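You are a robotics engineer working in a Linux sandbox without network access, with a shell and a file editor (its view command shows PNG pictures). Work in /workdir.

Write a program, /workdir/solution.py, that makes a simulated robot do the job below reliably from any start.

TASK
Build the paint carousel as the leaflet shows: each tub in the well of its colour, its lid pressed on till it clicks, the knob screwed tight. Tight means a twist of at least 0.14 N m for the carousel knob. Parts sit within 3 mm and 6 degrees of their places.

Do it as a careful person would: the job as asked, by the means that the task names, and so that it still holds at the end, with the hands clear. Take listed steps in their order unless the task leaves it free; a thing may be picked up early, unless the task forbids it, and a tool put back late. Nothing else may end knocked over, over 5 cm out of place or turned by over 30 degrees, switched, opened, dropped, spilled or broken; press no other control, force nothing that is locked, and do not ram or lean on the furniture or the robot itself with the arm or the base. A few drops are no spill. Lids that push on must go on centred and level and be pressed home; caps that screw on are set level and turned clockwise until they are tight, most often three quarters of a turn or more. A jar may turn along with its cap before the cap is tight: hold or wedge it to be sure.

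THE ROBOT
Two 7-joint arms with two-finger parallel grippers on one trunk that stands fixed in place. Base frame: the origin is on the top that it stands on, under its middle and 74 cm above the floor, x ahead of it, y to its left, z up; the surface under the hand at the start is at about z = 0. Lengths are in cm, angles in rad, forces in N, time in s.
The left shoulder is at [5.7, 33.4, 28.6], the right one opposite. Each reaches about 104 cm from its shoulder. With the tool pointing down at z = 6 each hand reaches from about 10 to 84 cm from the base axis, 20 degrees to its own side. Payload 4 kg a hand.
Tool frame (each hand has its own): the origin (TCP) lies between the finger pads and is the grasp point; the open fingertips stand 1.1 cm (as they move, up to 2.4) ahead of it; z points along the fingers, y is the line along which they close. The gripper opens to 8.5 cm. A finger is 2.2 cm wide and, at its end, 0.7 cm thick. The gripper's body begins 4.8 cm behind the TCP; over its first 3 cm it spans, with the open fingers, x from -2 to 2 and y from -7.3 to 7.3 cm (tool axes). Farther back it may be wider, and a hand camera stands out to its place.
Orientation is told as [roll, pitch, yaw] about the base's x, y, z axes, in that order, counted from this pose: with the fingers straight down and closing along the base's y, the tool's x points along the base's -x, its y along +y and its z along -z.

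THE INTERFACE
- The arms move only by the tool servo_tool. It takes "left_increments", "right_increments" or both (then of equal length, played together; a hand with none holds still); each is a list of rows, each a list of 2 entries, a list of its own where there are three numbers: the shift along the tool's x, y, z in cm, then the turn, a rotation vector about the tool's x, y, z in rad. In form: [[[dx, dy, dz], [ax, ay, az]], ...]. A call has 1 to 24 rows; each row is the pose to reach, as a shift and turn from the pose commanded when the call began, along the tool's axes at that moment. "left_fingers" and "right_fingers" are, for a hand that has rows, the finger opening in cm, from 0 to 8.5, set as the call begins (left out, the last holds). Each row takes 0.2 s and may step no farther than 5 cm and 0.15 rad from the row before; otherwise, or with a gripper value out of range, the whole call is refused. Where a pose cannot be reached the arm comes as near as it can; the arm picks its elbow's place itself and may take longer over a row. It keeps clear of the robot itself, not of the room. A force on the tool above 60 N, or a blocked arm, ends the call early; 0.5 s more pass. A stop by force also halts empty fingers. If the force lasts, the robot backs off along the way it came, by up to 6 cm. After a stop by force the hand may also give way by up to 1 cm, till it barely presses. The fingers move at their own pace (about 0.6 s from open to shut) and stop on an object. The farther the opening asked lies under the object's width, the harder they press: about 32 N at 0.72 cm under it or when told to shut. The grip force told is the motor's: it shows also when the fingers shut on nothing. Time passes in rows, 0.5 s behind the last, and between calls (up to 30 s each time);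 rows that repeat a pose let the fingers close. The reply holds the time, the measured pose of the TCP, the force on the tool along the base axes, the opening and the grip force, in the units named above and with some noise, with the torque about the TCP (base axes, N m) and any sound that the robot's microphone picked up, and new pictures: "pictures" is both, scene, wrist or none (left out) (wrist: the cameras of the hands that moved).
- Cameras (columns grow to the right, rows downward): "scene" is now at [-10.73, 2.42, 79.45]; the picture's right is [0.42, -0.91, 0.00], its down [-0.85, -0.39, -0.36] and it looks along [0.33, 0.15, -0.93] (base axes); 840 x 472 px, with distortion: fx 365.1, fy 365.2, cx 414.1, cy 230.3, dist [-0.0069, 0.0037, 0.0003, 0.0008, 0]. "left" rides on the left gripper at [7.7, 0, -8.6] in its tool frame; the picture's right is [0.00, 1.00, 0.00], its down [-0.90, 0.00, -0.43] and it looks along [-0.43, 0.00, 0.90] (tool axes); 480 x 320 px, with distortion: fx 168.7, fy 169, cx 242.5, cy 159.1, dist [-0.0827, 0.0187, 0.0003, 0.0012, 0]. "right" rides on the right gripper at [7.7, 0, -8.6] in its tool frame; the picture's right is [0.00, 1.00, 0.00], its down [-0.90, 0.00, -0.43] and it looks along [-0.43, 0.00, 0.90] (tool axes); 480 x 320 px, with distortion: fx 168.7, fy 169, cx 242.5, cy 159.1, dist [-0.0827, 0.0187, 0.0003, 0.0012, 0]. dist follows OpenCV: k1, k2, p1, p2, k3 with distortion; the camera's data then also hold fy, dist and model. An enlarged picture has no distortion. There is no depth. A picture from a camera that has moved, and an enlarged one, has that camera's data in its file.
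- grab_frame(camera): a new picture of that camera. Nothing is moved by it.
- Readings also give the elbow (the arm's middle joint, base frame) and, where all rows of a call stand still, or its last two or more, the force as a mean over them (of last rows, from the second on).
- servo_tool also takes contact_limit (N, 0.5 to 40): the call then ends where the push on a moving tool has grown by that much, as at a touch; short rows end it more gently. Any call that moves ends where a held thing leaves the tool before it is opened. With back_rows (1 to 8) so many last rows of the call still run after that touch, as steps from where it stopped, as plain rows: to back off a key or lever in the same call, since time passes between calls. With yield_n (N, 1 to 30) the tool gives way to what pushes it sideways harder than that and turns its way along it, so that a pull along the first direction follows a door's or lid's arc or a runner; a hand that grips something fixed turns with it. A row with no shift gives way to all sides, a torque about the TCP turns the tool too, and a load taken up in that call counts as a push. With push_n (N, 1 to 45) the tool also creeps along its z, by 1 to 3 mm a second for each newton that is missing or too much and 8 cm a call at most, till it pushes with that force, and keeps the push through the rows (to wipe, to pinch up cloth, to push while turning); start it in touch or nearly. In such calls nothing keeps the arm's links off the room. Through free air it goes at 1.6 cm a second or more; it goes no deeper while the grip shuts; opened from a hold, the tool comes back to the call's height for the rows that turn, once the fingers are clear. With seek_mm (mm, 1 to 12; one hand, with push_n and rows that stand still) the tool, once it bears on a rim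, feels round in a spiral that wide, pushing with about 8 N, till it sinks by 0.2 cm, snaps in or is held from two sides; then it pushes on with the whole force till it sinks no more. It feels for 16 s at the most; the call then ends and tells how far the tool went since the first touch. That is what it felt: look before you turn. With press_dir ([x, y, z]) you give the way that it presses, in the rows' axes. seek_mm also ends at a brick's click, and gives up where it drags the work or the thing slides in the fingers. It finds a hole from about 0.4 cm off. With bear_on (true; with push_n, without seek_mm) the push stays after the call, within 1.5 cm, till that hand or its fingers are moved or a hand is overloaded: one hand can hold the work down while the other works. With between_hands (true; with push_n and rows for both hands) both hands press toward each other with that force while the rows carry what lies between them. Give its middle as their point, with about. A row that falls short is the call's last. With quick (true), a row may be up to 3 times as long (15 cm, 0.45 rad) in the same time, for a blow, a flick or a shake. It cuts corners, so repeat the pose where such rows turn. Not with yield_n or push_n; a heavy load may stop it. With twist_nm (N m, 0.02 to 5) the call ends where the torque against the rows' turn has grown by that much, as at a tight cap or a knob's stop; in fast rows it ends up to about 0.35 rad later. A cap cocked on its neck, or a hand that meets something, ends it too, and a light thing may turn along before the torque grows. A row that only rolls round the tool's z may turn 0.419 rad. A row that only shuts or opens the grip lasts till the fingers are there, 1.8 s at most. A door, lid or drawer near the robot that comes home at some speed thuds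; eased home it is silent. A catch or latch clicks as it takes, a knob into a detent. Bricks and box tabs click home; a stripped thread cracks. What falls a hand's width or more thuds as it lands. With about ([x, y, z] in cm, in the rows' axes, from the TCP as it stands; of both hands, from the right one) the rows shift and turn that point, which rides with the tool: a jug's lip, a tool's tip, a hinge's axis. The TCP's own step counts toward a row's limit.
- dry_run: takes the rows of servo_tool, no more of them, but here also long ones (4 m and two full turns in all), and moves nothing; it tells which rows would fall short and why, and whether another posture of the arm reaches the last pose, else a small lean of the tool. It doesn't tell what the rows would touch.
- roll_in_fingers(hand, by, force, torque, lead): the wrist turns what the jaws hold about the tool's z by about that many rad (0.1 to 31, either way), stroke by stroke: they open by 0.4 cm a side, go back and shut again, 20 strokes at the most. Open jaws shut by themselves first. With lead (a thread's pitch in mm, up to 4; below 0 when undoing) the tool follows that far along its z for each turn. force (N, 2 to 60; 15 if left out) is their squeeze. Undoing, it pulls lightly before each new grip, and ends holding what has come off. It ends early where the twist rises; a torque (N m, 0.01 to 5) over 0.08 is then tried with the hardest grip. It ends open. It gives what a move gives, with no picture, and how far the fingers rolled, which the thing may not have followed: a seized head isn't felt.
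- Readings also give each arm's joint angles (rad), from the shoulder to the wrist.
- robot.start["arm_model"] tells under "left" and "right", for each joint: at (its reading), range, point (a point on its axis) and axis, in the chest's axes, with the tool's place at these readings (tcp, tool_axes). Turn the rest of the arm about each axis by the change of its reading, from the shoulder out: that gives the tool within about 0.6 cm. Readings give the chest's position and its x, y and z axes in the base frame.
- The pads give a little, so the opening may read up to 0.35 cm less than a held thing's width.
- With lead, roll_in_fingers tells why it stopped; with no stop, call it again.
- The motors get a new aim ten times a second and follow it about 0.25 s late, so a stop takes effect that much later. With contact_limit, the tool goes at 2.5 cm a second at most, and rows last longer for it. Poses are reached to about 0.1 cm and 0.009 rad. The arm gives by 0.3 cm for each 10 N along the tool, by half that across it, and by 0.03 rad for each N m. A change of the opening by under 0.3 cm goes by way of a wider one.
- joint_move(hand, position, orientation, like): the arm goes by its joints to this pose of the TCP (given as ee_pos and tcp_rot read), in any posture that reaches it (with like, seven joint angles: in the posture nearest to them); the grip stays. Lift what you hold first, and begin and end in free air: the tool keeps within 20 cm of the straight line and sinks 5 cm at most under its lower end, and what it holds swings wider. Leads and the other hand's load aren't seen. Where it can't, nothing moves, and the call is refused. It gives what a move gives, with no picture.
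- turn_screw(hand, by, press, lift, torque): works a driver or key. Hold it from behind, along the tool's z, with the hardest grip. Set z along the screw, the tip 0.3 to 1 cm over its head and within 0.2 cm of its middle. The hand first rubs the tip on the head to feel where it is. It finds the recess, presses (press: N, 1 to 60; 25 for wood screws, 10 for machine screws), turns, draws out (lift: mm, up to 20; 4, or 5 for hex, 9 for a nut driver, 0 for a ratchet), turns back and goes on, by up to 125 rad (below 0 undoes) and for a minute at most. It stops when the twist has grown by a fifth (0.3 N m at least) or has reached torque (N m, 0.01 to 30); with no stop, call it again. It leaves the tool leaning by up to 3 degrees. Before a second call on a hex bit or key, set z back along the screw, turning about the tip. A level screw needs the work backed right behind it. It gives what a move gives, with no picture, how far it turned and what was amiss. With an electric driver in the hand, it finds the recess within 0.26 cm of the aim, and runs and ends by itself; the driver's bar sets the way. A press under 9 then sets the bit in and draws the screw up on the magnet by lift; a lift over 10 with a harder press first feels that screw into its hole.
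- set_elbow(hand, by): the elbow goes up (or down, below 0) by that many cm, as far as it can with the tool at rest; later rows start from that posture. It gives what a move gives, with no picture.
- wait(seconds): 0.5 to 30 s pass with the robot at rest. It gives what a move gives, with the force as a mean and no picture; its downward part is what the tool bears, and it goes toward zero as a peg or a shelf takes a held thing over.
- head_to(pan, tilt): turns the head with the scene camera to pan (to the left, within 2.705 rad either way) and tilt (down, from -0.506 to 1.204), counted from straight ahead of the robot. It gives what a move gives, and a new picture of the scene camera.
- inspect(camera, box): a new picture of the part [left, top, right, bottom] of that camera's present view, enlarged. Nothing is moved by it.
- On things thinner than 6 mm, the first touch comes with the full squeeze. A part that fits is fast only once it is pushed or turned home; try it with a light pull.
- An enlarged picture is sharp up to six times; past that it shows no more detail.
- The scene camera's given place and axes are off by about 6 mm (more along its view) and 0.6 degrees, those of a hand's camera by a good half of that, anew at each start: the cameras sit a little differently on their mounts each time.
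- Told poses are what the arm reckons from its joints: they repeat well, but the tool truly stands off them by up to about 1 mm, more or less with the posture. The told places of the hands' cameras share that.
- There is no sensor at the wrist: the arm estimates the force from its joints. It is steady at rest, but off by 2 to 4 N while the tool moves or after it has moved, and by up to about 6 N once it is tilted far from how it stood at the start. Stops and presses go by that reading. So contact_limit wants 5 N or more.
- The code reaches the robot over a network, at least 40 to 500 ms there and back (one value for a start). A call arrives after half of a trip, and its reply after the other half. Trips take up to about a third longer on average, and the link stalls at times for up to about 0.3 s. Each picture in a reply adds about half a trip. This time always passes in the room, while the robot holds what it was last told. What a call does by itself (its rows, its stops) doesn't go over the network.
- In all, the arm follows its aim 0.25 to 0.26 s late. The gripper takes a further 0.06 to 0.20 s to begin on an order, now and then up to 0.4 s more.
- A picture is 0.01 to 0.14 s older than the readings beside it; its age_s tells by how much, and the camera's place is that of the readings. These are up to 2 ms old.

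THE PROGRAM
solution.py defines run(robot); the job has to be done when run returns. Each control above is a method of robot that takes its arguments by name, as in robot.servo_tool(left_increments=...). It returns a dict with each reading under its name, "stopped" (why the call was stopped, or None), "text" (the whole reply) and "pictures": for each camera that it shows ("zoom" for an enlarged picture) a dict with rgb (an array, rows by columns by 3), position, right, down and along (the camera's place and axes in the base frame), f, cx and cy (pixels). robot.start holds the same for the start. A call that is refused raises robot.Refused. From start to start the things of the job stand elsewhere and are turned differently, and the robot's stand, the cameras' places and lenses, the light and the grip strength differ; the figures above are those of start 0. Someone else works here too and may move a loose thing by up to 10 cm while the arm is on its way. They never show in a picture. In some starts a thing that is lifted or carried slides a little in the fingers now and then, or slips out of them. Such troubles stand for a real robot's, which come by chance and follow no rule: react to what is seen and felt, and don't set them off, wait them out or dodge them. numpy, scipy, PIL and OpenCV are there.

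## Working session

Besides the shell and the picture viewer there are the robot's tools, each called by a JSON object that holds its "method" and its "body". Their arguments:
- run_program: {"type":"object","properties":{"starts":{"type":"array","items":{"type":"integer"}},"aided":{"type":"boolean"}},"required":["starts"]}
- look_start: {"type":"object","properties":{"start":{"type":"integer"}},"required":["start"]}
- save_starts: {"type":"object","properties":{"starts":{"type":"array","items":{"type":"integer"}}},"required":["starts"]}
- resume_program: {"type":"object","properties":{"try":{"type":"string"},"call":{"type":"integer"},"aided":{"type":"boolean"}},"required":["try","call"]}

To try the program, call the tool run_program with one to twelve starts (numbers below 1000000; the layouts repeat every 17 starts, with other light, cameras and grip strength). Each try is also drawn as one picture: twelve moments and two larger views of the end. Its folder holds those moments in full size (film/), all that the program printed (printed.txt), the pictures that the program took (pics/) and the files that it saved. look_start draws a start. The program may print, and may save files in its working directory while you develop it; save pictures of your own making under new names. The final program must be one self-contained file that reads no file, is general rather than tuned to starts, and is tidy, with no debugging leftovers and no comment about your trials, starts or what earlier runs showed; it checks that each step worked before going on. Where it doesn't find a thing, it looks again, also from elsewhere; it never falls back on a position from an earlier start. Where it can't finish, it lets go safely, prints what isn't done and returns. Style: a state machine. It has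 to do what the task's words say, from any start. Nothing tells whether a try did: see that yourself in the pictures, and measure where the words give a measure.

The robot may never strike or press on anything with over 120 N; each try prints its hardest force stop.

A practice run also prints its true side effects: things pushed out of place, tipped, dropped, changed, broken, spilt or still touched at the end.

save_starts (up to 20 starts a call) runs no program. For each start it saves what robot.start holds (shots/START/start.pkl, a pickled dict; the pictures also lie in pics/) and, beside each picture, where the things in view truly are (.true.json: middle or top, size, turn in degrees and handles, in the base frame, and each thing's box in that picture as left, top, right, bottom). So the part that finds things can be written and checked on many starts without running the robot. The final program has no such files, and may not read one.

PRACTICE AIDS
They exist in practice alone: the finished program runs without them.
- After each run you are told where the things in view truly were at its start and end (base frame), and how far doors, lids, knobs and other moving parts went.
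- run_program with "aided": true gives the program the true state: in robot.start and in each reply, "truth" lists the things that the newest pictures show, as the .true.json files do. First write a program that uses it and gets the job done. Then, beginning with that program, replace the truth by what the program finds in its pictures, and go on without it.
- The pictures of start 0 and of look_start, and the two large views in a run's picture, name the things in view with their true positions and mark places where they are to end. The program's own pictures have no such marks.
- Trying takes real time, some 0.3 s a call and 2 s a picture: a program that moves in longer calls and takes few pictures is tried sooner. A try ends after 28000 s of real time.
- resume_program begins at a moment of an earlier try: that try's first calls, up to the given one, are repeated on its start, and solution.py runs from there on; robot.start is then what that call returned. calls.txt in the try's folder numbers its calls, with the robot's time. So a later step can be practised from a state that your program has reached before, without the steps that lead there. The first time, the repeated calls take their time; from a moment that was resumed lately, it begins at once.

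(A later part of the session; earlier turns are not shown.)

```bash
cd /workdir; cat src/30_find.py src/35_world.py
```

```text
# ---------------------------------------------------------------- finding things

PAINTS = {  # hue and its leeway in degrees, range of saturation, range of brightness
    "red": (357, 16, 0.30, 1.0, 0.15, 1.0),
    "yellow": (53, 12, 0.42, 1.0, 0.30, 1.0),
    "green": (120, 28, 0.24, 1.0, 0.12, 1.0),
    "blue": (221, 20, 0.28, 1.0, 0.20, 1.0),
    "purple": (280, 28, 0.20, 1.0, 0.15, 1.0),
    "slate": (150, 50, 0.08, 0.5, 0.10, 0.7),
    "black": (0, 180, 0.0, 0.27, 0.0, 0.62),
    "white": (0, 180, 0.0, 0.19, 0.40, 1.0),
    "brown": (38, 27, 0.0, 1.0, 0.0, 1.0),
    "cloth": (30, 30, 0.54, 1.0, 0.15, 1.0),
}
WOOD = np.array([1.165, 1.0, 0.75])
CELL = 0.3
GRID = np.mgrid[-3:102:CELL, -78:78:CELL, 0:1][..., 0].transpose(1, 2, 0)  # the table's plane, as far as the arms reach


def colour_gain(rgb):
    """The factors that take a camera's colour cast out, judged by the bright wood that fills its picture."""
    h, s, v = cv2.split(cv2.cvtColor(rgb.astype(np.float32), cv2.COLOR_RGB2HSV))
    wood = rgb[(abs(h - 38) < 23) & (s > 0.15) & (v > np.median(v))]
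    gain = np.clip(WOOD / np.median(wood / wood[:, 1:2], 0), 0.85, 1.15) if len(wood) else np.ones(3)
    return gain / gain.min()


def painted(view, paint):
    hue, leeway, *bounds = PAINTS[paint]
    h, s, v = view.hsv
    return (((abs((h - hue + 180) % 360 - 180) <= leeway) | (s < 0.16 - 2 * bounds[0])) & (s >= bounds[0]) & (s <= bounds[1])
            & (v > bounds[2]) & (v <= bounds[3])).astype(np.float32)


def from_above(view, image, z):
    """An image laid on the grid at height z."""
    return cv2.remap(image, np.clip(view.project(GRID + z * UP), -9, 9999).astype(np.float32), None, cv2.INTER_LINEAR)


def blurred(plan, width):
    return cv2.GaussianBlur(plan.astype(np.float32), (0, 0), width / CELL)


def edge_plan(view, z, factor=1.0):
    """Centimetres of edge to the square centimetre on the grid at height z."""
    pixels, _, weight = view.edges
    points = view.on_plane(pixels, z)
    length = (points - view.camera.p) @ view.camera.axis / view.f
    bounds = np.column_stack([GRID[0, 0, :2] - CELL / 2, GRID[-1, -1, :2] + CELL / 2])
    return np.histogram2d(*points[:, :2].T, GRID.shape[:2], bounds, weights=weight * length * factor / CELL**2)[0]


def peaks(plan, floor):
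    cells = (plan > floor) & (plan == ndimage.maximum_filter(plan, 9))
    return GRID[cells][np.argsort(-plan[cells])]


def roundness(view, z):
    """High on the grid where edges of all directions crowd together."""
    def harmonic(order):
        return np.hypot(*(blurred(edge_plan(view, z, factor), 1.25) for factor in heading(order * view.edges[1]).T[:2]))

    return harmonic(0) - 0.8 * harmonic(2) - 0.5 * harmonic(4)


def credit(shape, paint, pose, view):
    """How well a part at a pose explains a picture, in centimetres of edge. Its silhouette has to part the
    paint from something else all round, and the edges inside it have to be its own."""
    outline, scale = view.outline(shape, pose), view.scale(pose.p)
    if len(outline[0]) < 30 or len(view.edges[0]) == 0 or not view.within(view.project(pose.p), scale):
        return -99.0
    _, pixels, angle = view.draw(outline, pose)
    tolerance, sides = 0.6 + 0.025 * scale, ConvexHull(pixels).equations
    outward = pixels @ sides[:, :2].T + sides[:, 2]
    rim = outward.max(1) > -0.01 * scale
    normal = sides[outward[rim].argmax(1), :2]
    inner, outer = (pixels[rim] + sign * (1.2 + 0.08 * scale) * normal for sign in (-1, 1))
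    mask = painted(view, paint)
    parted = np.minimum(norm(view.sample(view.lab, inner) - view.sample(view.lab, outer)) / 6, 1)
    parted *= view.match(outline, pose, tolerance)[3][rim] * (0.5 + 0.5 * view.sample(mask, inner))
    inner, outer = (view.sample(mask, pixels[rim] + sign * 0.22 * scale * normal) for sign in (-1, 1))
    parted = np.maximum(parted, 0.75 * inner * (1 - outer))
    closed = np.average(parted, weights=1 / (normal @ normal.T > 0.93).sum(1))
    inside = (view.edges[0] @ sides[:, :2].T + sides[:, 2]).max(1) < -2 * tolerance
    places, angles, weights = (column[inside] for column in view.edges)
    apart = places[:, None] - pixels
    own = ((abs((apart * heading(angle)[:, :2]).sum(2)) < 1.3 * tolerance) & (norm(apart) < shape.step * scale)
           & (np.cos(2 * (angles[:, None] - angle)) > 0.7)).any(1)
    filled = view.sample(mask, np.linspace(view.project(pose.p), pixels[rim], 7)[1:5]).mean()
    return (30 * (closed - 0.5) + 70 * min(filled - 0.3, 0)
            + closed * weights[own].sum() / scale - min(0.4 * weights[~own].sum() / scale, 3))


def stances(shape):
    """The ways in which a loose part may rest, by kind: upright, leaning, lying, and upside down."""
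    kinds = [(0.0, 1), (0.4, 8), (np.pi / 2, 18), (np.pi, 1), (np.pi - 0.4, 8)]
    return [turn(tilt * heading(np.arange(count) * 2 * np.pi / count))
            for tilt, count in kinds[:3 if shape in (RING, GRIP) else 5]]


def fit_loose(part, point, view, floors):
    """The best (credit, fit) of a part that shows near a point, whichever way it rests."""
    shape, near, pixel, fits = part.shape, view.around(point, 4.4), view.project(point), []
    lay = [part.pose.R] if part.pose and not part.stands else []
    for floor, kind in itertools.product(floors, stances(shape) + [lay] * len(lay)):
        place = view.on_plane(pixel, floor + shape.drop(Pose(R=kind[0])))
        guess = max((slide(shape, Pose(place, R), near, 1.7) for R in kind), key=lambda fit: fit.merit).pose
        fit = refine(shape, guess, [near], [1, 1, 0.4, 0.06, 0.06, 0.15], start=max(2, 0.14 * near.scale(point)))
        oddness = 0.8 * min(fit.pose.tilt, 1.6) + 2 * max(abs(fit.pose.p[2] - place[2]) - 0.7, 0)
        fits.append((credit(shape, part.paint, fit.pose, near) - oddness + 3 * (kind is lay), fit))
    return max(fits, key=lambda entry: entry[0] + 6 * entry[1].support)


def likely_places(view, paint):
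    """Points at which a small part of a paint may lie, the likeliest first."""
    share = blurred(from_above(view, painted(view, paint), 1.5), 0.9)
    return peaks(share**2 * np.sqrt(np.maximum(roundness(view, 1.5), 0)), 0.08) + 1.5 * UP


def find_foot(view, sway, last_seen):
    seeds = peaks(blurred(from_above(view, painted(view, "slate"), 1.0), 3.5), 0.3)[:4]
    fits = []
    for seed, span in [(seed, 3.5) for seed in seeds] + [(last_seen, 0.4)] * (last_seen is not None):
        near = view.around(seed + 3 * UP, 11)
        guess = slide(FOOT, Pose(seed + FOOT.half * UP), near, span)
        fits.append(refine(FOOT, guess.pose, [near], [1, 1, sway, 1e-3, 1e-3, 1e-3]))
    return max(fits, key=lambda fit: fit.merit, default=Fit(Pose(), 0.0, 0.0))


def find_turntable(view, floor, loose):
    """Finds the five coloured wells in their order, and from them the turntable. A loose one may lean."""
    z = floor + WELL_FLOOR + WELL.height
    rim = (abs(norm(np.mgrid[-8:9, -8:9].T * CELL) - 1.85) < 0.25).astype(np.float32)
    wells = [np.sqrt(abs(cv2.filter2D(from_above(view, painted(view, colour), z - 0.3), -1, rim / rim.sum())))
             for colour in COLOURS]
    votes = []
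    for R in turn(np.linspace(0, 2 * np.pi, 90, endpoint=False)[:, None] * UP):
        shifts = np.rint(-(WELL_PLACES @ R.T)[:, :2] / CELL).astype(int)
        plan = sum(np.roll(well, shift, (0, 1)) for well, shift in zip(wells, shifts))
        votes.append((plan.max(), Pose(GRID.reshape(-1, 3)[plan.argmax()] + (floor + TURNTABLE.half) * UP, R)))
    guess = max(votes, key=lambda vote: vote[0])[1]
    near, scale, sway = view.around(guess.p, 10), view.scale(guess.p), 0.05 if loose else 0.015
    guess = slide(TURNTABLE, guess, near, 1.0).pose
    fits = [refine(TURNTABLE, guess, [near], [1, 1, 10 * sway, sway, sway, 0.1], start=0.25 * scale)]
    for _ in range(3 * loose):
        fits.append(refine(TURNTABLE, fits[-1].pose, [near], [1, 1, 2, 0.3, 0.3, 0.2], start=0.5 * scale))
    return max(fits, key=lambda fit: fit.support + 0.04 * (fit is fits[0]))


def find_leaflet(view):
    """Columns that fill the leaflet's stand: a white A3 sheet that leans back."""
    def sheet(across, up):
        return np.stack(np.broadcast_arrays(0.454 * up, across, 0.891 * up), -1).reshape(-1, 3)

    def border(out):
        across, up = np.linspace(-21 - out, 21 + out, 9), np.linspace(-out, 29.7 + out, 7)
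        return np.vstack([sheet(across, up[[0, -1], None]), sheet(across[[0, -1], None], up)])

    def whiteness(points, blur):
        pixels = view.project(points)
        return (view.within(pixels) * (view.sample(blur, pixels) - 0.5)).mean(-1)

    white, best = painted(view, "white"), (0, np.array([50.0, 0, 0]), 0.0)
    for step, count, turns in ((3.0, 20, np.arange(42) * 0.15), (1.0, 4, np.arange(-3, 4) * 0.05), (0.3, 4, np.arange(-4, 5) * 0.01)):
        blur = cv2.blur(white, (int(step * view.scale(best[1])) + 1,) * 2)
        places = best[1] + step * np.mgrid[-count:count + 1, -count:count + 1, 0:1].reshape(3, -1).T
        tries = []
        for yaw in best[2] + turns:
            inner, middle, outer = (whiteness(places[:, None] + border(out) @ turn(yaw * UP).T, blur)
                                    for out in (-step - 0.2, -9, step + 0.2))
            score = inner + middle / 2 - outer
            tries.append((score.max(), places[score.argmax()], yaw))
        best = max(tries, key=lambda entry: entry[0])
    points = Pose(best[1], turn(best[2] * UP)).apply(sheet(np.linspace(-20.4, 20.4, 28), np.arange(1.5, 42, 3.0)[:, None]))
    return np.column_stack([points[:, :2], np.full(len(points), 0.9), np.minimum(points[:, 2], 27)])


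def find_heaps(view):
    """Columns under all that may be part of a heap of cloth."""
    cloth = cv2.morphologyEx(painted(view, "cloth"), cv2.MORPH_CLOSE, np.ones((5, 5)))
    layers = np.cumprod([from_above(view, cloth, z) > 0.5 for z in range(1, 13)], 0)
    inside = ndimage.distance_transform_edt(ndimage.binary_opening(layers[0], iterations=int(2.7 / CELL))) * CELL
    tops = np.minimum(layers.sum(0), 2 + 2 * inside)[::5, ::5]
    cells = inside[::5, ::5] > 0.4
    return np.column_stack([GRID[::5, ::5][cells][:, :2], np.full(cells.sum(), 1.0), tops[cells]])


# ---------------------------------------------------------------- what is where

@dataclass(eq=False)
class Part:
    name: str
    shape: Shape
    paint: str
    width: float  # where the fingers take it,
    grab: float  # which is this far above its bottom
    floor: float  # the height of its bottom in the finished carousel
    after: "Part" = None  # what has to be in place before it
    pose: Pose = None
    fast: bool = False  # screwed tight or clicked on
    done: bool = False
    failures: int = 0
    blamed: list = field(default_factory=list)  # the arm at work in each failure
    blanks: list = field(default_factory=list)  # where it seemed to be and was not
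    tried: list = field(default_factory=list)  # the grasps that failed

    @property
    def due(self):
        return self.after is None or self.after.done

    @property
    def stands(self):
        return self.pose.tilt < 0.8

    @property
    def socket(self):
        """The shape that the part goes on or into, and how far over its seat the part first meets it."""
        return {TUB: (WELL, WELL.height), LID: (TUB, 0.5)}.get(self.shape, (STUD, FOOT.height - self.floor))

    def lose(self):
        self.blanks.append(self.pose.p)
        self.pose = None

    def balls(self):
        """The part as balls (x, y, z, radius) in its own frame."""
        if self.shape is TURNTABLE:
            return np.array([(*point[:2], -0.9, 0.9) for point in 7.5 * heading(np.arange(36) * np.pi / 18)]
                            + [(0, 0, 0, 1.8)])
        rim = (self.shape.radius - 0.4) * heading(np.arange(8) * np.pi / 4)
        return np.array([(x, y, end * (self.shape.half - 0.45), 0.5) for x, y, _ in rim for end in (-1, 1)])

    def columns(self):
        """The part as upright columns (x, y, radius, top)."""
        shape, (x, y, z) = self.shape, self.pose.p
        if shape is TURNTABLE:
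            return [(x, y, shape.radius, z), (x, y, self.width / 2, z + shape.half)]
        radius = shape.radius + 0.25 * shape.half * np.sin(self.pose.tilt)
        return [(x, y, radius, z + shape.drop(self.pose))]


class World:
    def __init__(self, body):
        self.ring = Part("bearing ring", RING, "brown", 3.4, 0.5, 1.8)
        self.turntable = Part("turntable", TURNTABLE, "white", 3.25, 2.75, 2.9, self.ring)
        self.grip = Part("carrying grip", GRIP, "brown", 2.4, 2.2, 6.5, self.turntable)
        self.knob = Part("knob", KNOB, "black", 3.2, 0.65, 10.25, self.grip)
        self.tubs = [Part(f"{colour} tub", TUB, colour, 3.2, 2.4, 3.7, self.knob) for colour in COLOURS]
        self.lids = [Part(f"{tub.paint} lid", LID, tub.paint, 3.5, 0.5, 7.0, tub) for tub in self.tubs]
        self.parts = [self.ring, self.turntable, self.grip, self.knob, *self.tubs, *self.lids]
        self.body = self.fixtures = np.array(body, float)  # as columns: the robot's stand, and all that is no part
        self.post = None  # the point of the table under the post
        self.spots = np.zeros((0, 3))  # flat places to set a part down (x, y, radius)

    def columns(self, *left_out):
        columns = [column for part in self.parts if part.pose and part not in left_out for column in part.columns()]
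        if self.post is not None:
            columns += [(*self.post[:2], radius, top) for radius, top in FOOT_STEPS]
        return np.vstack([self.fixtures, *columns])

    def seat(self, part):
        """Where a part's middle is to end."""
        place = self.post
        if part.paint in COLOURS:
            place = self.turntable.pose.apply(WELL_PLACES[COLOURS.index(part.paint)])
        return np.r_[place[:2], part.floor + part.shape.half]

    def seated(self, part):
        """Whether a part sits where it belongs; the knob may still be high on its thread."""
        if part.pose is None or not part.due:
            return False
        off = part.pose.p - self.seat(part)
        return norm(off[:2]) < 0.45 and -0.35 < off[2] < (0.9 if part is self.knob else 0.35) and part.pose.tilt < 0.1

    def in_the_way(self, part):
        """Whether a part lies where the turntable would hit it or shut it in."""
        return (not self.turntable.done and part not in (self.ring, self.turntable) and part.pose is not None
                and norm((part.pose.p - self.post)[:2]) < TURNTABLE.radius + (3.2 if part.stands else 6))

    def covered(self, point, view):
        """Whether a known thing stands at a point or before it."""
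        ray = view.on_plane(view.project(point), 0.8) + np.arange(0, 40, 0.5)[:, None] * unit(view.camera.p - point)
        columns = self.columns()
        return clearance(np.column_stack([ray, np.full(len(ray), 0.2)]), columns[columns[:, 2] < 3]) < 0

    def floors(self, point):
        """The heights on which a part that shows at a point may rest."""
        if self.turntable.pose and norm((point - self.turntable.pose.p)[:2]) < 11:
            return 0.45, self.turntable.pose.p[2] - 0.6
        return (1.1,) if norm((point - self.post)[:2]) < FOOT.radius else (0.45,)

    def locate(self, view):
        """Finds the carousel, as far as it is built, in a picture. Gives whether it shows."""
        table = self.turntable
        fit = find_turntable(view, table.floor, loose=False) if table.done else find_foot(view, 0.05, self.post)
        if fit.support < 0.27 or fit.length < 15:
            return False
        self.post = fit.pose.p * [1, 1, 0]
        for part in self.parts:
            if part.done:
                part.pose = Pose(self.seat(part), fit.pose.R)
        return True

    def scan(self, view, sought=None):
        """Gives poses to the missing parts that show in a picture. For the sought one a hint is enough."""
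        if self.turntable.pose is None:
            fit = find_turntable(view, 0.45, loose=True)
            self.turntable.pose = fit.pose if fit.support > 0.33 else None
        missing = [part for part in self.parts if part.pose is None]
        for paint in (*COLOURS, "black", "brown"):
            parts = [part for part in missing if part.paint == paint]
            places = (point for point in likely_places(view, paint) if not self.covered(point, view)) if parts else ()
            sightings = [(*fit_loose(part, point, view, self.floors(point)), part)
                         for point in itertools.islice(places, 18) for part in parts]
            for worth, fit, part in sorted(sightings, key=lambda sighting: -sighting[0]):
                place = fit.pose.p
                doubts = [part is not sought, len(self.floors(place)) > 1, *(norm(place - at) < 2.5 for at in part.blanks)]
                if part.pose is None and worth > 1 + 4.5 * sum(doubts) and not self.covered(place, view):
                    part.pose = fit.pose

    def note_fixtures(self, view):
        self.fixtures = np.vstack([self.body, find_leaflet(view), find_heaps(view)])

    def note_spots(self, view):
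        corners = np.vstack([self.post + 6 * heading(np.arange(6.0)), *(part.pose.p for part in self.parts if part.pose)])
        sides = ConvexHull(corners[:, :2]).equations
        among = (GRID[..., :2] @ sides[:, :2].T + sides[:, 2]).max(-1) < 4
        wood = from_above(view, painted(view, "brown") * (1 - painted(view, "black")), 0.5) > 0.5
        lab = from_above(view, view.lab, 0.5)
        room = ndimage.distance_transform_edt(wood & (norm(lab - blurred(lab, 0.5)) < 2.2)) * CELL
        self.spots = np.dstack([GRID[..., :2], room])[::3, ::3][(among & (room > 2.4))[::3, ::3]]
```

```bash
cd /workdir; cat src/40_robot.py; cat dev/hook.py
```

```text
# ---------------------------------------------------------------- the robot

class Trouble(Exception):
    """A step did not go as planned."""


MISHAPS = (Trouble, QhullError, ValueError, cv2.error)  # a picture that can't be worked out is trouble too


class Link:
    """Calls the robot, and keeps its newest readings and the sounds it has heard."""

    def __init__(self, robot):
        self.robot, self.readings, self.sounds = robot, dict(robot.start), []

    def call(self, control, **arguments):
        try:
            reply = getattr(self.robot, control)(**arguments)
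        except self.robot.Refused as refusal:
            raise Trouble(f"{control} was refused: {refusal}") from None
        self.readings.update(reply)
        if "heard" in reply:
            self.sounds.append(str(reply["heard"]))
        return reply

    def heard(self, *words):
        return any(word in sound for word in words for sound in self.sounds)


class Camera:
    """Takes enlarged pictures. `offset` (in the base frame) and `error` (in its own) lead from the camera's
    told pose to its true one."""

    def __init__(self, link, name):
        self.link, self.name, self.offset, self.error = link, name, np.zeros(3), Pose()
        self.lens = link.call("grab_frame", camera=name)["pictures"][name]
        self.size, self.gain = np.array(self.lens["rgb"].shape[1::-1]), colour_gain(self.lens["rgb"])

    @staticmethod
    def told(picture):
        axes = np.column_stack([picture[name] for name in ("right", "down", "along")])
        return Pose(np.array(picture["position"], float), Rotation.from_matrix(axes).as_matrix())

    def pixel(self, local):
        """Where points of the camera's frame show in its whole picture."""
        flat = local[..., :2] / np.maximum(local[..., 2:], 1.0)
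        square = np.minimum((flat**2).sum(-1, keepdims=True), 3.0)
        k1, k2 = self.lens.get("dist", (0, 0))[:2]
        return [self.lens["cx"], self.lens["cy"]] + self.lens["f"] * flat * (1 + k1 * square + k2 * square**2)

    def enlarge(self, middle, times):
        half = self.size / (2 * np.clip(times, 1, 6))
        middle = np.clip(middle, half, self.size - half)
        box = np.rint(np.r_[middle - half, middle + half]).astype(int).tolist()
        picture = self.link.call("inspect", camera=self.name, box=box)["pictures"]["zoom"]
        centre = np.array([picture["cx"], picture["cy"]]) - 0.5
        return View(picture["rgb"] * self.gain, picture["f"], centre, self.told(picture).moved(self.offset) * self.error)

    def panorama(self, low, high, times):
        """One large picture of the box from `low` to `high`, put together from enlarged ones."""
        low, high, tile = np.maximum(low, 0), np.minimum(high, self.size), self.size / times
        counts = np.ceil((high - low) / (0.96 * tile)).astype(int)
        middles = itertools.product(*map(np.linspace, low + tile / 2, high - tile / 2, counts))
        tiles = [self.enlarge(np.array(middle), times) for middle in middles]
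        f = self.lens["f"] * times
        centre = np.max([view.centre * f / view.f for view in tiles], 0)
        size = (centre + np.max([(view.size - view.centre) * f / view.f for view in tiles], 0)).astype(int)
        total = np.zeros((*size[::-1], 4), np.float32)
        for view in tiles:
            k = f / view.f
            fade = np.outer(*(np.minimum(np.bartlett(n + 2)[1:-1], 0.1) for n in view.size[::-1]))[..., None]
            layers = (np.dstack([view.rgb, np.ones_like(fade)]) * fade).astype(np.float32)
            total += cv2.warpAffine(layers, np.column_stack([k * np.eye(2), centre - k * view.centre]), tuple(size))
        return View(total[..., :3] / np.maximum(total[..., 3:], 1e-9), f, centre, tiles[0].camera)


DOWN = np.diag([-1.0, 1.0, -1.0])  # the tool's axes at roll, pitch and yaw 0
LENS = np.array([7.69, 0.0, -8.61])  # the hand's camera in the tool's frame
PAD_HALF = 1.1
PALM = 4.8
WRIST = 30.95
WRIST_REACH = (26.0, 72.3)
UNSEEN = (0, 0, 200, 4.0)  # a column for the small parts that may stand anywhere


def attitude(angles):
    return Rotation.from_euler("xyz", angles).as_matrix() @ DOWN


def angles_of(pose):
    return Rotation.from_matrix(pose.R @ DOWN).as_euler("xyz")


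def fingertip(opening):
    """How far the fingertips stand ahead of the tool's origin."""
    return 2.45 - 5.7 + np.sqrt(5.7**2 - (opening / 2 - 0.55)**2)


def hand_balls(opening, closed=None):
    """The hand as balls (x, y, z, radius) in its own frame, with fingers that may move to `closed`."""
    balls = [(0, 0, -PALM - 2.3, 2.3), (0, 0, -11.5, 4.6), (0, 0, -16, 5.5), (0, 0, -22, 5.5), (0, 0, -29, 5.5),
             (8.0, 0, -9.8, 2.9), (5.5, 0, -13, 2.5)]
    for width, side in itertools.product({opening, opening if closed is None else closed}, (-1, 1)):
        tip, pad = fingertip(width), width / 2
        balls += [(x, side * (pad + 0.37), tip - 0.4, 0.42) for x in (-0.72, 0, 0.72)]
        balls += [(x, side * (pad + 0.75), tip - back, 0.78) for x in (-0.4, 0.4) for back in (1.3, 2.4, 3.5)]
        balls += [(0, side * (pad + 1.6), tip - 5.3, 1.7), (0, side * (width / 4 + 3.1), -PALM - 1.6, 2.2)]
    return np.array(balls, float)


def carried(balls, pose):
    return np.column_stack([pose.apply(balls[:, :3]), balls[:, 3]])


def clearance(balls, columns):
    """The least gap between balls and upright columns (x, y, radius, top)."""
    beside = cdist(balls[:, :2], columns[:, :2]) - columns[:, 2]
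    above = balls[:, 2:3] - columns[:, 3]
    gaps = np.hypot(np.maximum(beside, 0), np.maximum(above, 0)) + np.minimum(np.maximum(beside, above), 0)
    return (gaps - balls[:, 3:]).min(initial=50.0)


def lift_over(balls, columns, margin):
    """How far balls have to rise to pass over the columns."""
    near = cdist(balls[:, :2], columns[:, :2]) < columns[:, 2] + balls[:, 3:] + margin
    return (columns[:, 3] + margin + balls[:, 3:] - balls[:, 2:3])[near].max(initial=0.0)


def line(a, b, step=4.0, swing_step=0.13):
    """Poses from a (left out) straight to b."""
    spin = Rotation.from_matrix(b.R @ a.R.T).as_rotvec()
    count = int(np.ceil(max(norm(b.p - a.p) / step, norm(spin) / swing_step, 1)))
    return [Pose(a.p + t * (b.p - a.p), turn(t * spin) @ a.R) for t in np.arange(1, count + 1) / count]


class Arm:
    def __init__(self, link, name):
        self.link, self.name = link, name
        model = link.readings["arm_model"][name]
        points = np.array(model["point"] + [model["tcp"]]) + link.readings["chest position"]
        self.root, self.bones, self.axes = points[0], np.diff(points, axis=0), unit(np.array(model["axis"]))
        self.zero, self.limits, self.tool_axes = np.array(model["at"]), np.array(model["range"]), model["tool_axes"]
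        self.shoulder = np.r_[points[0, :2], points[1, 2]]
        aside = 0.96 * np.sign(self.shoulder[1])
        self.rest = Pose(self.shoulder + 30 * heading(aside) + 12 * UP, attitude([0, 0, aside + np.pi]))
        self.rest_joints = [aside * self.axes[0, 2], 0, 0, 1.55, 0, 1.6, 0]
        self.camera = Camera(link, name)
        told = Camera.told(self.camera.lens)
        self.mount, self.camera.offset = Pose(LENS, self.pose.R.T @ told.R), self.pose.apply(LENS) - told.p
        self.gripping = None  # the width of what the fingers hold

    def reading(self, name):
        return np.float64(self.link.readings[f"{self.name}_{name}"])

    @property
    def pose(self):
        return Pose(self.reading("ee_pos"), attitude(self.reading("tcp_rot")))

    @property
    def resting(self):
        return norm(self.pose.p - self.rest.p) < 2

    # ---- looking

    def look(self, point, radius):
        """A picture that spans `radius` round a point."""
        local = (self.pose * self.mount * self.camera.error).inverse().apply(point)
        times = self.camera.size[1] * max(local[2], 1.0) / (2 * radius * self.camera.lens["f"])
        return self.camera.enlarge(self.camera.pixel(local), times)

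    def tool_in(self, view):
        """Where the tool stood when a picture was taken."""
        return view.camera * (self.mount * self.camera.error).inverse()

    # ---- planning

    def strain(self, pose):
        """How far a pose puts the wrist outside its reach; below zero inside it."""
        distance = norm(pose.p - WRIST * pose.axis - self.shoulder)
        return max(WRIST_REACH[0] - distance, distance - WRIST_REACH[1])

    def skeleton(self, joints):
        """The joints' places (the tool's last) and axes, and the tool's axes."""
        turns = turn(self.axes * (joints - self.zero)[:, None])
        frame, points, axes = np.eye(3), [self.root], []
        for axis, rotation, bone in zip(self.axes, turns, self.bones):
            axes.append(frame @ axis)
            frame = frame @ rotation
            points.append(points[-1] + frame @ bone)
        return np.array(points), np.array(axes), frame @ np.transpose(self.tool_axes)

    def can_follow(self, path, columns):
        """Whether the servo, which moves the joints as little as it can, gets along a path in the clear."""
        joints = self.reading("joint angles")
        low, high = np.minimum(self.limits[:, 0] + 0.04, joints - 0.02), np.maximum(self.limits[:, 1] - 0.04, joints + 0.02)
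        for pose in path:
            for _ in range(3):
                points, axes, frame = self.skeleton(joints)
                miss = np.r_[(pose.p - points[7]) / 100, np.cross(frame.T, pose.R.T).sum(0) / 2]
                slopes = np.hstack([np.cross(axes, points[7] - points[:7]) / 100, axes])
                joints = joints + slopes @ np.linalg.solve(slopes.T @ slopes + 1e-5 * np.eye(6), miss)
            forearm = np.column_stack([np.linspace(points[3], points[5], 6), np.full(6, 6.0)])
            if norm(miss) > 0.005 or (joints < low).any() or (joints > high).any() \
                    or forearm[:, 2].min() < 12 or clearance(forearm, columns[columns[:, 3] < 30]) < 0.5:
                return False
        return True

    def route(self, goal, balls, columns, long_way):
        """Poses from here to the goal, round the shoulder and over all that stands between."""
        start, first = self.pose, angles_of(self.pose)
        change = wrap(angles_of(goal) - first)
        change[2] -= long_way * np.copysign(2 * np.pi, change[2])
        ends = np.array([start.p, goal.p]) - self.shoulder
        sweep = wrap(bearing(ends[1]) - bearing(ends[0]))
        t = np.linspace(0, 1, 2 + int(max(norm(goal.p - start.p) / 3, norm(change) / 0.125)))
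        chord = ends[0] + t[:, None] * (ends[1] - ends[0])
        radius = np.maximum(norm(chord[:, :2]), min(30, *norm(ends[:, :2])))
        places = self.shoulder + radius[:, None] * heading(bearing(ends[0]) + t * sweep) + chord * UP
        poses = [Pose(p, R) for p, R in zip(places, attitude(first + t[:, None] * change))]
        low = np.vstack([columns[columns[:, 3] < 30], UNSEEN])
        lifts = np.array([lift_over(carried(balls, pose), low, 1.6) for pose in poses])
        floor = ndimage.maximum_filter1d(np.where(lifts > 0, places[:, 2] + lifts, 0), 3)
        floor = np.maximum(floor, places[:, 2])
        arch = np.minimum(np.maximum.accumulate(floor), np.maximum.accumulate(floor[::-1])[::-1])
        corners = [start] + [pose.moved((z - pose.p[2]) * UP) for pose, z in zip(poses, arch)] + [goal]
        return [pose for a, b in zip(corners, corners[1:]) if norm(a.p - b.p) + abs(a.R - b.R).max() > 1e-6
                for pose in line(a, b, 4.5, 0.14)] or [goal]

    def plan(self, goals, balls, columns):
        """A route to the first goal after which the others can be reached in straight lines, or None."""
        onward = [pose for a, b in zip(goals, goals[1:]) for pose in line(a, b)]
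        for long_way in (False, True):
            route = self.route(goals[0], balls, columns, long_way)
            swept = np.vstack([carried(balls, pose) for pose in route[1:] + goals[:1]])
            if clearance(swept, columns[columns[:, 3] >= 30]) > -0.1 and self.can_follow(route + onward, columns):
                return route
        return None

    def admits(self, route, onward):
        """Whether the robot's own check, which knows its body, passes a route and the poses after it."""
        picks = np.unique(np.linspace(0, len(route) - 1, 24 - len(onward)).round().astype(int))
        rows = self.rows([route[k] for k in picks] + onward)
        for before, row in zip(rows, rows[1:]):  # past half a turn, the turns count on
            laps = row[1] + 2 * np.pi * np.outer([0, -1, 1], unit(np.array(row[1])))
            row[1] = laps[norm(laps - before[1]).argmin()].tolist()
        try:
            reply = self.link.call("dry_run", **{f"{self.name}_increments": rows})
        except Trouble:
            return False
        return "fall short" not in reply["text"]

    # ---- moving

    def rows(self, path):
        back = self.pose.inverse()
        return [[(back * pose).p.tolist(), Rotation.from_matrix((back * pose).R).as_rotvec().tolist()] for pose in path]

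    def servo(self, path, fingers=None, **options):
        """Follows a path. Gives False where a limit set in `options` ended it early."""
        if fingers is not None:
            options[f"{self.name}_fingers"] = float(fingers)
        path = list(path)
        while path:
            path = line(self.pose, path[0], 4.9, 0.148) + path[1:]
            stopped = self.link.call("servo_tool", **{f"{self.name}_increments": self.rows(path[:24])}, **options)["stopped"]
            path = path[24:]
            if self.gripping and ("left the tool" in (stopped or "") or self.reading("opening") < self.gripping - 0.6):
                self.gripping = None
                raise Trouble("it left the fingers")
            if stopped and "asked" not in stopped and "seek_mm" not in options:
                raise Trouble(stopped)
            if stopped:
                return False
        return True

    def move(self, goal, step=3.0, **options):
        return self.servo(line(self.pose, goal, step), **options)

    def travel(self, route, fingers=None):
        self.servo(route, fingers)
        if norm(self.pose.p - route[-1].p) > 0.4:
            self.move(route[-1])
        if norm(self.pose.p - route[-1].p) > 0.6 or abs(self.pose.R - route[-1].R).max() > 0.05:
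            raise Trouble(f"the {self.name} arm fell short")

    def set_fingers(self, opening):
        self.gripping = None
        self.servo([self.pose] * 2, opening)

    def grip(self, width):
        self.set_fingers(width - 1.0)
        if abs(self.reading("opening") - width + 0.1) < 0.4:
            self.gripping = width
        return self.gripping is not None

    def park(self, columns):
        """Takes the empty hand up over all things, and the arm aside into its plainest posture."""
        if self.resting:
            return
        away = (self.pose.p - self.shoulder) * [1, 1, 0]
        high = Pose(self.shoulder + np.clip(norm(away), 24, 52) * unit(away) + 9 * UP, attitude(angles_of(self.pose) * UP))
        self.servo(self.route(high, hand_balls(self.reading("opening")), columns, False))
        self.link.call("joint_move", hand=self.name, position=self.rest.p.tolist(),
                       orientation=angles_of(self.rest).tolist(), like=[float(q) for q in self.rest_joints])




# ======== development hook (not part of the final program)
import pickle, time, traceback
np.set_printoptions(precision=2, suppress=True, linewidth=200)
_LOG = open('log.txt', 'w', buffering=1); _J = {}; _N = [0]; _T = {}
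def _log(*a): print(f"[{_J['job'].link.readings['time']:.0f}]" if _J else '', *a, file=_LOG)
def _tn(p): return {'turntable':'carousel turntable','knob':'carousel knob'}.get(p.name,p.name.replace(' tub',' paint tub').replace(' lid',' tub lid'))
def _ps(p): return None if p is None else f"{p.p} t{np.degrees(p.tilt):.1f}"
def _keep(tag, v):
    _N[0] += 1; j = _J['job']
    pickle.dump(dict(jpg=cv2.imencode('.png', v.rgb)[1], f=v.f, centre=v.centre, p=v.camera.p, R=v.camera.R, part=j.part.name,
                     pose=j.part.pose and (j.part.pose.p, j.part.pose.R), tool=(j.arm.pose.p, j.arm.pose.R), post=j.world.post,
                     hold=j.hands.hold and (j.hands.hold.p, j.hands.hold.R), truth=dict(_T)), open(f"v{_N[0]:03d}_{_J.get('state')}_{tag}.pkl", 'wb'))
def _wrap(cls, name, after):
    f = getattr(cls, name)
    def g(self, *a, **k):
        r = f(self, *a, **k); after(self, r, *a, **k); return r
    setattr(cls, name, g)
_wrap(Arm, 'look', lambda s, r, *a: _keep('look', r))
_wrap(Camera, 'panorama', lambda s, r, *a: _keep('pan', r))
def _called(s, r, control, **k):
    for t in r.get('truth') or []:
        if 'centre' in t: _T[t['name']] = (t['centre'], t.get('tilt'), t.get('yaw'))
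    h = 'left' if 'left_increments' in k or k.get('hand') == 'left' else 'right'
    if r.get('stopped') or 'heard' in r['text'] or control == 'roll_in_fingers' or 'push_n' in k or 'twist_nm' in k:
        _log('      call', control[:5], {a: b for a, b in k.items() if 'incr' not in a}, str(r.get('stopped'))[:60], 'HEARD ' + str(r.get('heard')) if 'heard' in r['text'] else '',
             r.get(h + '_ee_pos'), 'F', r.get(h + '_wrist_force'), 'T', r.get(h + '_wrist_torque'), r.get('fingers rolled', ''))
    if control == 'dry_run' and 'fall short' in r['text']: _log('      dry', r['text'][:160].replace('\n', ' '))
_wrap(Link, 'call', _called)
_wrap(Hands, 'go', lambda s, r, *a, **k: _log('    at', s.arm.name, s.arm.pose.p, angles_of(s.arm.pose), 'q', s.arm.reading('joint angles').round(1)))
_wrap(Hands, 'take', lambda s, r, *a: _log('    took', _ps(s.hold), s.arm.reading('opening'), s.arm.reading('grasp_force')))
_wrap(Hands, 'seen_hold', lambda s, r: _log(f'    hold v{_N[0]}', _ps(r), 'mis', r.p - s.hold.p, 'true', _tn(s.held) in _T and s.arm.pose.inverse().apply(_T[_tn(s.held)][0])))
_wrap(Job, 'sits', lambda s, r: _log(f'    sits v{_N[0]}', r, _ps(s.part.pose), 'true', _T.get(_tn(s.part))))
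_wrap(World, 'locate', lambda s, r, v: _log(f'    locate v{_N[0]}', r and round(r, 2), s.post))
_wrap(World, 'scan', lambda s, r, *a: _log(f'    scan v{_N[0]} missing', [p.name for p in s.parts if p.pose is None]))
_fl = fit_loose
def fit_loose(part, *a):
    r = _fl(part, *a)
    if _J.get('state') not in ('chart', 'search') and r[0] > -3: _log(f'    fit v{_N[0]}', part.name, round(r[0], 1), round(r[1].support, 2), _ps(r[1].pose), 'true', _T.get(_tn(part)))
    return r
_rf = refine
def refine(shape, pose, views, spread, *a, **k):
    r = _rf(shape, pose, views, spread, *a, **k)
    if _J.get('state') in ('grasp', 'carry', 'calibrate', 'review', 'check') or shape is TURNTABLE: _J.setdefault('sup', []).append(round(float(r.support), 2))
    return r
def _state(name):
    f = getattr(Job, name)
    def g(self):
        _J.update(job=self, state=name, sup=[]); _log(name.upper(), self.part.name, _ps(self.part.pose) if name in ('approach', 'screw', 'press') else self.aim if name == 'mount' else '')
        try:
            return f(self)
        except Trouble as t:
            _log('  !!! TROUBLE', name, self.part.name, t, self.arm.pose.p); raise
        except Exception:
            _log(traceback.format_exc()); raise
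        finally:
            if _J['sup']: _log('    supports', _J['sup'])
    setattr(Job, name, g)
for _s in State:
    if _s is not State.END and _s is not State.CHOOSE: _state(_s.name.lower())
```

```bash
cd /workdir; sed -n 1,300p src/50_job.py
```

```text
# ---------------------------------------------------------------- the hands at work

YAWS = np.arange(24) * np.pi / 12
LEANS = (0, 0.12, -0.12, 0.26, -0.26, 0.4, -0.4, 0.52, -0.52, 0.78)  # above zero the hand's camera is uppermost
ROOM = 1.3  # how much wider than a part the fingers open
STROKE = np.linspace(0, -4.2, 31)  # one clockwise turn of the wrist


def grasps(part):
    """Ways to take a part, as (cost, tool pose). The tool leans from the part's axis about the closing line."""
    shape, pose, tip = part.shape, part.pose, fingertip(part.width)
    middle = pose.apply((part.grab - shape.half) * UP) if part.stands else pose.p
    corners = [(x * PAD_HALF, y * (part.width / 2 + 1.2), tip) for x in (-1, 1) for y in (-1, 1)]
    righting = (1.05, 0.9, 1.57, -1.57) if pose.tilt < 2.3 else (2.62,)
    leans = LEANS[:5] if shape is TURNTABLE else LEANS if part.stands else righting
    for lean, yaw in itertools.product(leans, YAWS):
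        R = pose.R @ attitude([0, lean, yaw + bearing(pose.R[2])])
        cornerward = -0.7 * np.sin(2 * lean) * abs(pose.axis[2]) * (shape.half < 1)  # a flat part meets the pads' low corners
        tool = Pose(middle - R @ [cornerward, 0, tip - min(0.8, 0.68 * part.grab)], R)
        short = max(0.0, pose.p[2] - shape.drop(pose) + 0.14 - tool.apply(corners)[:, 2].min())
        if R[2, 2] < -0.45 and R[2, 0] > -0.6 and short < 0.25:
            repeats = sum(max(0.0, abs(R[:, 1] @ other.R[:, 1]) - 0.6) for other in part.tried)
            cost = 3 * abs(lean) + 2 * (abs(lean) > 0.2) + 5 * short + 2 * abs(R[2, 1]) + 6 * repeats
            yield cost, tool.moved(short / R[2, 2] * tool.axis)


def ledges(part, view):
    """Rates a grasp by the edges, such as a board's, that its fingertips would reach across."""
    pixels, angle, weight = view.edges
    points = view.on_plane(pixels, 0.9)
    normals = np.cross(unit(view.on_plane(pixels + heading(angle + np.pi / 2)[:, :2], 0.9) - points), UP)
    offsets = (points - part.pose.p) * [1, 1, 0]
    distance = abs((offsets * normals).sum(1))
    weight = weight * (abs(norm(offsets) - part.shape.radius - 2) < 1.3) * (distance > part.shape.radius - 0.4)

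    def rate(tool):
        span = abs(normals @ tool.R[:, :2]) @ [PAD_HALF, (part.width + ROOM) / 2 + 0.8]
        low = tool.apply([0, 0, fingertip(part.width)])[2] < 1.0
        return low * min(3.0, weight @ np.clip(span + 0.2 - distance, 0, 0.4) / view.scale(part.pose.p))

    return rate


class Hands:
    """Both arms. One works at a time, and the other waits aside."""

    def __init__(self, link):
        self.arms = [Arm(link, "left"), Arm(link, "right")]
        self.world = World([(*arm.shoulder[:2], 6.5, 36) for arm in self.arms] + [(0, 0, 4.8, 8), (0, 0, 3.0, 70)])
        self.held, self.hold = None, None  # the part in the fingers, and its pose in the tool's frame

    def park(self, but=None):
        for arm in sorted(self.arms, key=lambda arm: -arm.pose.p[2]):
            if arm is not but:
                arm.park(self.world.columns())

    def go(self, options, arms=None, opening=None, target=None):
        """Options are (cost, poses). Takes a hand to the first pose of the cheapest option whose poses are all
        in reach and clear of all things but the target, and gives these poses. `arms` holds the arms that may go,
        each with a cost of its own."""
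        arms = arms or {self.arm: 0}
        width = opening or self.arm.reading("opening")
        hand = hand_balls(target.width + ROOM, target.width) if target else hand_balls(width)
        load = np.vstack([hand, carried(self.held.balls(), self.hold)]) if self.held else hand
        columns, rated = self.world.columns(self.held, target), []
        for (cost, poses), arm in itertools.product(options, arms):
            strain = max(arm.strain(pose) for pose in poses)
            gap = clearance(np.vstack([carried(hand, pose) for pose in poses]), columns) if strain < 0 else -1
            if gap > -0.1:
                spin = abs(wrap(angles_of(poses[0]) - angles_of(arm.pose))[2])
                effort = arms[arm] + 0.7 * (arm is not self.arm) + 0.15 * (spin + max(strain + 4, 0))
                rated.append((cost + effort + 2 * max(1.5 - gap, 0)**2, arm, poses))
        for fresh in (False, True):
            if fresh and not self.held:
                self.park()
            for _, arm, poses in sorted(rated, key=lambda option: option[0])[:70]:
                route = arm.plan(poses, load, self.world.columns(self.held))
                if route:
                    self.park(but=arm)
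                    if arm.admits(route, poses[1:]):
                        self.arm = arm
                        arm.travel(route, opening)
                        return poses
        raise Trouble("no clear way leads there")

    def go_over(self, point, offset, arms=None, opening=None, yaw=None):
        """Takes a hand to where it has a point at an offset in its own frame."""
        turns = [(lean, angle, attitude([0, lean, angle])) for lean in LEANS for angle in YAWS]
        self.go([(6 * abs(lean) + (0 if yaw is None else 2 * abs(wrap(angle - yaw))), [Pose(point - R @ offset, R)])
                 for lean, angle, R in turns], arms, opening)

    def tool_for(self, middle, axis=UP, spin=0.0):
        """The tool's pose that puts the held part's middle and axis there, turned by `spin` from how it is now."""
        now = self.arm.pose * self.hold
        return Pose(middle, turn(spin * UP) @ swing(now.axis, axis) @ now.R) * self.hold.inverse()

    @property
    def bottom(self):
        """The height of the held part's lowest point."""
        pose = self.arm.pose * self.hold
        return pose.p[2] - self.held.shape.half if pose.tilt < 0.1 else pose.p[2] - self.held.shape.drop(pose)

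    def take(self, part):
        if not self.arm.grip(part.width):
            self.arm.set_fingers(part.width + ROOM)
            raise Trouble("the fingers did not get it")
        hold = self.arm.pose.inverse() * part.pose
        self.held, self.hold = part, Pose(hold.p * [1, 0, 1], hold.R).aligned(hold.axis * [1, 0, 1])

    def seen_hold(self):
        """Looks how the part sits in the fingers by now."""
        shape, arm = self.held.shape, self.arm
        view = arm.look((arm.pose * self.hold).p, min(shape.radius, 3) + 1.7)
        tool, fits = arm.tool_in(view), []
        for tip, sag in ((0, 0), (0, 0.4), (0, 0.8), (0, 1.2), (-0.25, 0.2), (0.25, 0.2)):
            guess = (tool * Pose(self.hold.p, turn([0, tip, 0]) @ self.hold.R)).moved(-sag * UP)
            guess = slide(shape, guess, view, 1.0).pose
            fit = refine(shape, guess, [view], [0.3, 0.1, 0.15, 0.01, 0.05, 0.05], tool.R, start=5)
            fits.append((fit.support - 0.04 * (sag > 0) - 0.2 * abs(tip), fit))
        fit = max(fits, key=lambda entry: entry[0])[1]
        if fit.support < 0.3:
            raise Trouble("it does not show between the fingers")
        return tool.inverse() * fit.pose

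    def let_go(self):
        part, self.held = self.held, None
        part.pose = self.arm.pose * self.hold
        self.arm.set_fingers(part.width + ROOM)
        self.arm.move(self.arm.pose.moved(-3.5 * self.arm.pose.axis), 1.0)

    def rise(self):
        """Straight up, till the fingers and what they hold are clear."""
        pose, post = self.arm.pose, self.world.post
        height = 9 if post is None or norm((pose.p - post)[:2]) > 12 else 17.5
        if pose.p[2] < height:
            self.arm.move(pose.moved((height - pose.p[2]) * UP), 1.2)


# ---------------------------------------------------------------- the job

State = Enum("State", "SURVEY CALIBRATE CHART CHOOSE SEARCH APPROACH GRASP SET_DOWN CARRY RELOCATE MOUNT THREAD "
                      "CHECK SCREW UNSCREW PRESS REVIEW RECOVER FINISH END")
PATIENCE = 18  # failures with one part before it is given up
TIGHT = 0.14  # N m


class Job:
    """Each state is a method that gives the next state. Trouble in any of them leads to RECOVER."""

    def __init__(self, robot):
        self.link = Link(robot)
        self.hands, self.head = Hands(self.link), Camera(self.link, "scene")
        self.world = self.hands.world
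        self.part = self.world.ring  # the part in work
        self.view = None  # the last close picture of it
        self.aim = None  # where its middle goes, as measured from close by

    @property
    def arm(self):
        return self.hands.arm

    def run(self):
        state = State.SURVEY
        while state is not State.END:
            try:
                state = getattr(self, state.name.lower())()
            except MISHAPS as mishap:
                print(f"{state.name.lower()}, {self.part.name}: {mishap}")
                state = State.RECOVER

    # ---- looking about

    def overview(self):
        self.hands.park()
        self.link.call("head_to", pan=0, tilt=1.08)
        back = Camera.told(self.link.readings["pictures"]["scene"]).inverse()
        corners = self.head.pixel(back.apply([[0, -70, 0], [0, 70, 0], [100, 0, 0]]))
        return self.head.panorama(corners.min(0), corners.max(0), 3.0)

    def wide_views(self):
        """Pictures of the table: round the hand, from the head, then from the hands, first where the head is blind."""
        near = [] if self.arm.resting else [self.arm.pose.p * [1, 1, 0]]
        left, right = (arm.shoulder * [1, 1.55, 0] + [16, 0, 0] for arm in self.hands.arms)
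        grid = [np.array([x, y, 0.0]) for x in (35, 58, 78) for y in (0, 28, -28, 55, -55) if np.hypot(x, y) < 84]
        places = [(point, 20, None) for point in near] + [None] + [(point, 26, None) for point in (left, np.array([14.0, 0, 0]), right)]
        places += [(point, 26, yaw) for point in near + [left] for yaw in (0, 2.1, -2.1)] + [(point, 28, None) for point in grid]
        for place in places:
            if place is None:
                yield self.overview()
                continue
            try:
                self.hands.go_over(place[0], [2, 0, place[1]], dict.fromkeys(self.hands.arms, 0), 8.5, place[2])
            except Trouble:
                continue
            yield self.arm.camera.panorama([20, 0], self.arm.camera.size - [20, 120], 2.4)

    def survey(self):
        view = self.overview()
        self.world.note_fixtures(view)
        for view in itertools.chain([view], self.wide_views()):
            if self.world.locate(view):
                return State.CALIBRATE
        print("the carousel's foot is nowhere to be seen")
        return State.FINISH

    def calibrate(self):
        """Finds how each hand's camera really sits, from pictures of the foot taken from several poses."""
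        for arm in self.hands.arms:
            self.hands.go_over(self.world.post, [2, 0, 27], {arm: 0}, 8.5)
            views = [arm.look(self.world.post, 17)]
            if not self.world.locate(views[0]):
                raise Trouble("the foot is not where it was")
            yaw, foot = angles_of(arm.pose)[2], Pose(self.world.post + FOOT.half * UP)
            for offset, spin in (([0, 0, 19], 0.8), ([6, 0, 15.5], 0), ([0, 0, 15.5], -0.8)):
                self.hands.go_over(self.world.post, offset, yaw=yaw + spin)
                views.append(arm.look(self.world.post + 3 * UP, 10))
            fit = refine(FOOT, foot, views, [1, 1, 1e-4, 1e-5, 1e-5, 1e-5], start=14,
                         camera_spread=[0.3, 0.3, 0.5, 0.008, 0.008, 0.008])
            if min(refine(FOOT, fit.pose, [view], [1e-3] * 6, start=1).support for view in views) < 0.45:
                raise Trouble("the pictures of the foot disagree")
            arm.camera.error, self.world.post = arm.camera.error * fit.camera_error, fit.pose.p * [1, 1, 0]
        return State.CHART

    def chart(self):
        view = self.overview()
        shift = self.world.post + FOOT.half * UP - find_foot(view, 0.5, self.world.post).pose.p
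        if norm(shift) < 4:
            self.head.offset, view.camera = self.head.offset + shift, view.camera.moved(shift)
        self.world.note_fixtures(view)
        self.world.scan(view)
        self.world.note_spots(view)
        return State.CHOOSE

    def choose(self):
        left = [part for part in self.world.parts if not part.done and part.failures < PATIENCE]
        ready = [part for part in left if part.due]
        if not ready:
            return State.REVIEW
        missing = [part for part in left if part.pose is None]
        self.part = (missing + [part for part in left if self.world.ring.done and self.world.in_the_way(part)] + ready)[0]
        return State.SEARCH if missing else State.APPROACH

    def search(self):
        for view in self.wide_views():
            self.world.scan(view, self.part)
            if self.part.pose:
                return State.CHOOSE
        self.part.failures += PATIENCE // 2
        raise Trouble("it is nowhere to be seen")

    def examine(self):
        """Looks closely at where the part is thought to be, and corrects its pose."""
        part, world, point = self.part, self.world, self.part.pose.p
        floor = point[2] - part.shape.drop(part.pose)
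        self.view = self.arm.look(point, part.shape.radius + 3)
        if part is world.turntable:
            fit = find_turntable(self.view, point[2] - part.shape.half, loose=True)
            seen = part if fit.support > 0.33 and fit.length > 100 else None
        else:
            floors = [level + step for level in world.floors(point) for step in (-0.45, 0.45)]
            floors += [floor] * bool(min(abs(floors - floor)) > 0.6)
            patch = self.view.around(point, 1.2)
            rivals = [other for other in world.parts if other is part or (
                not other.done and other is not world.turntable and not world.seated(part)
                and painted(patch, other.paint).mean() > 0.2)]
            worth, fit, seen = max(((*fit_loose(other, point, self.view, floors), other) for other in rivals),
                                   key=lambda sighting: sighting[0] + 2 * (sighting[2] is part))
            seen = seen if worth + 25 * min(fit.support - 0.66, 0) > 3 else None
        if seen:
            seen.pose = fit.pose
        if seen is not part:
            part.lose()
            raise Trouble("it is not where it seemed to be")

    def sits(self):
        """Whether a look shows the part upright in its seat; its pose is corrected if so."""
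        part, seat = self.part, self.world.seat(self.part)
        if part is self.world.turntable:
            self.examine()
            return self.world.seated(part)
        guess = Pose(np.r_[seat[:2], np.clip(part.pose.p[2], seat[2], seat[2] + 0.7 * (part.shape is KNOB))])
        view = self.arm.look(guess.p, part.shape.radius + 2)
        fits = [refine(part.shape, slide(part.shape, guess, view, span).pose, [view], [0.3, 0.3, 0.3, 0.03, 0.03, 0.03])
                for span in (0.3, 1.0)]
        fit = max(fits, key=lambda fit: fit.support)
        if fit.support < 0.35:
            return False
        part.pose = fit.pose
        return self.world.seated(part)

    # ---- fetching

    def strain_at_seat(self, arm):
        place = self.world.seat(self.part) if self.part.due else self.world.post
        return max(arm.strain(Pose(np.r_[place[:2], z], DOWN)) for z in (6.5, 18))

    def arm_costs(self):
        """How ill each arm suits the part, by its reach to the seat and by its failures."""
        return {arm: 0.7 * np.clip(self.strain_at_seat(arm) + 4, 0, 4) + 0.4 * self.part.blamed.count(arm)
```

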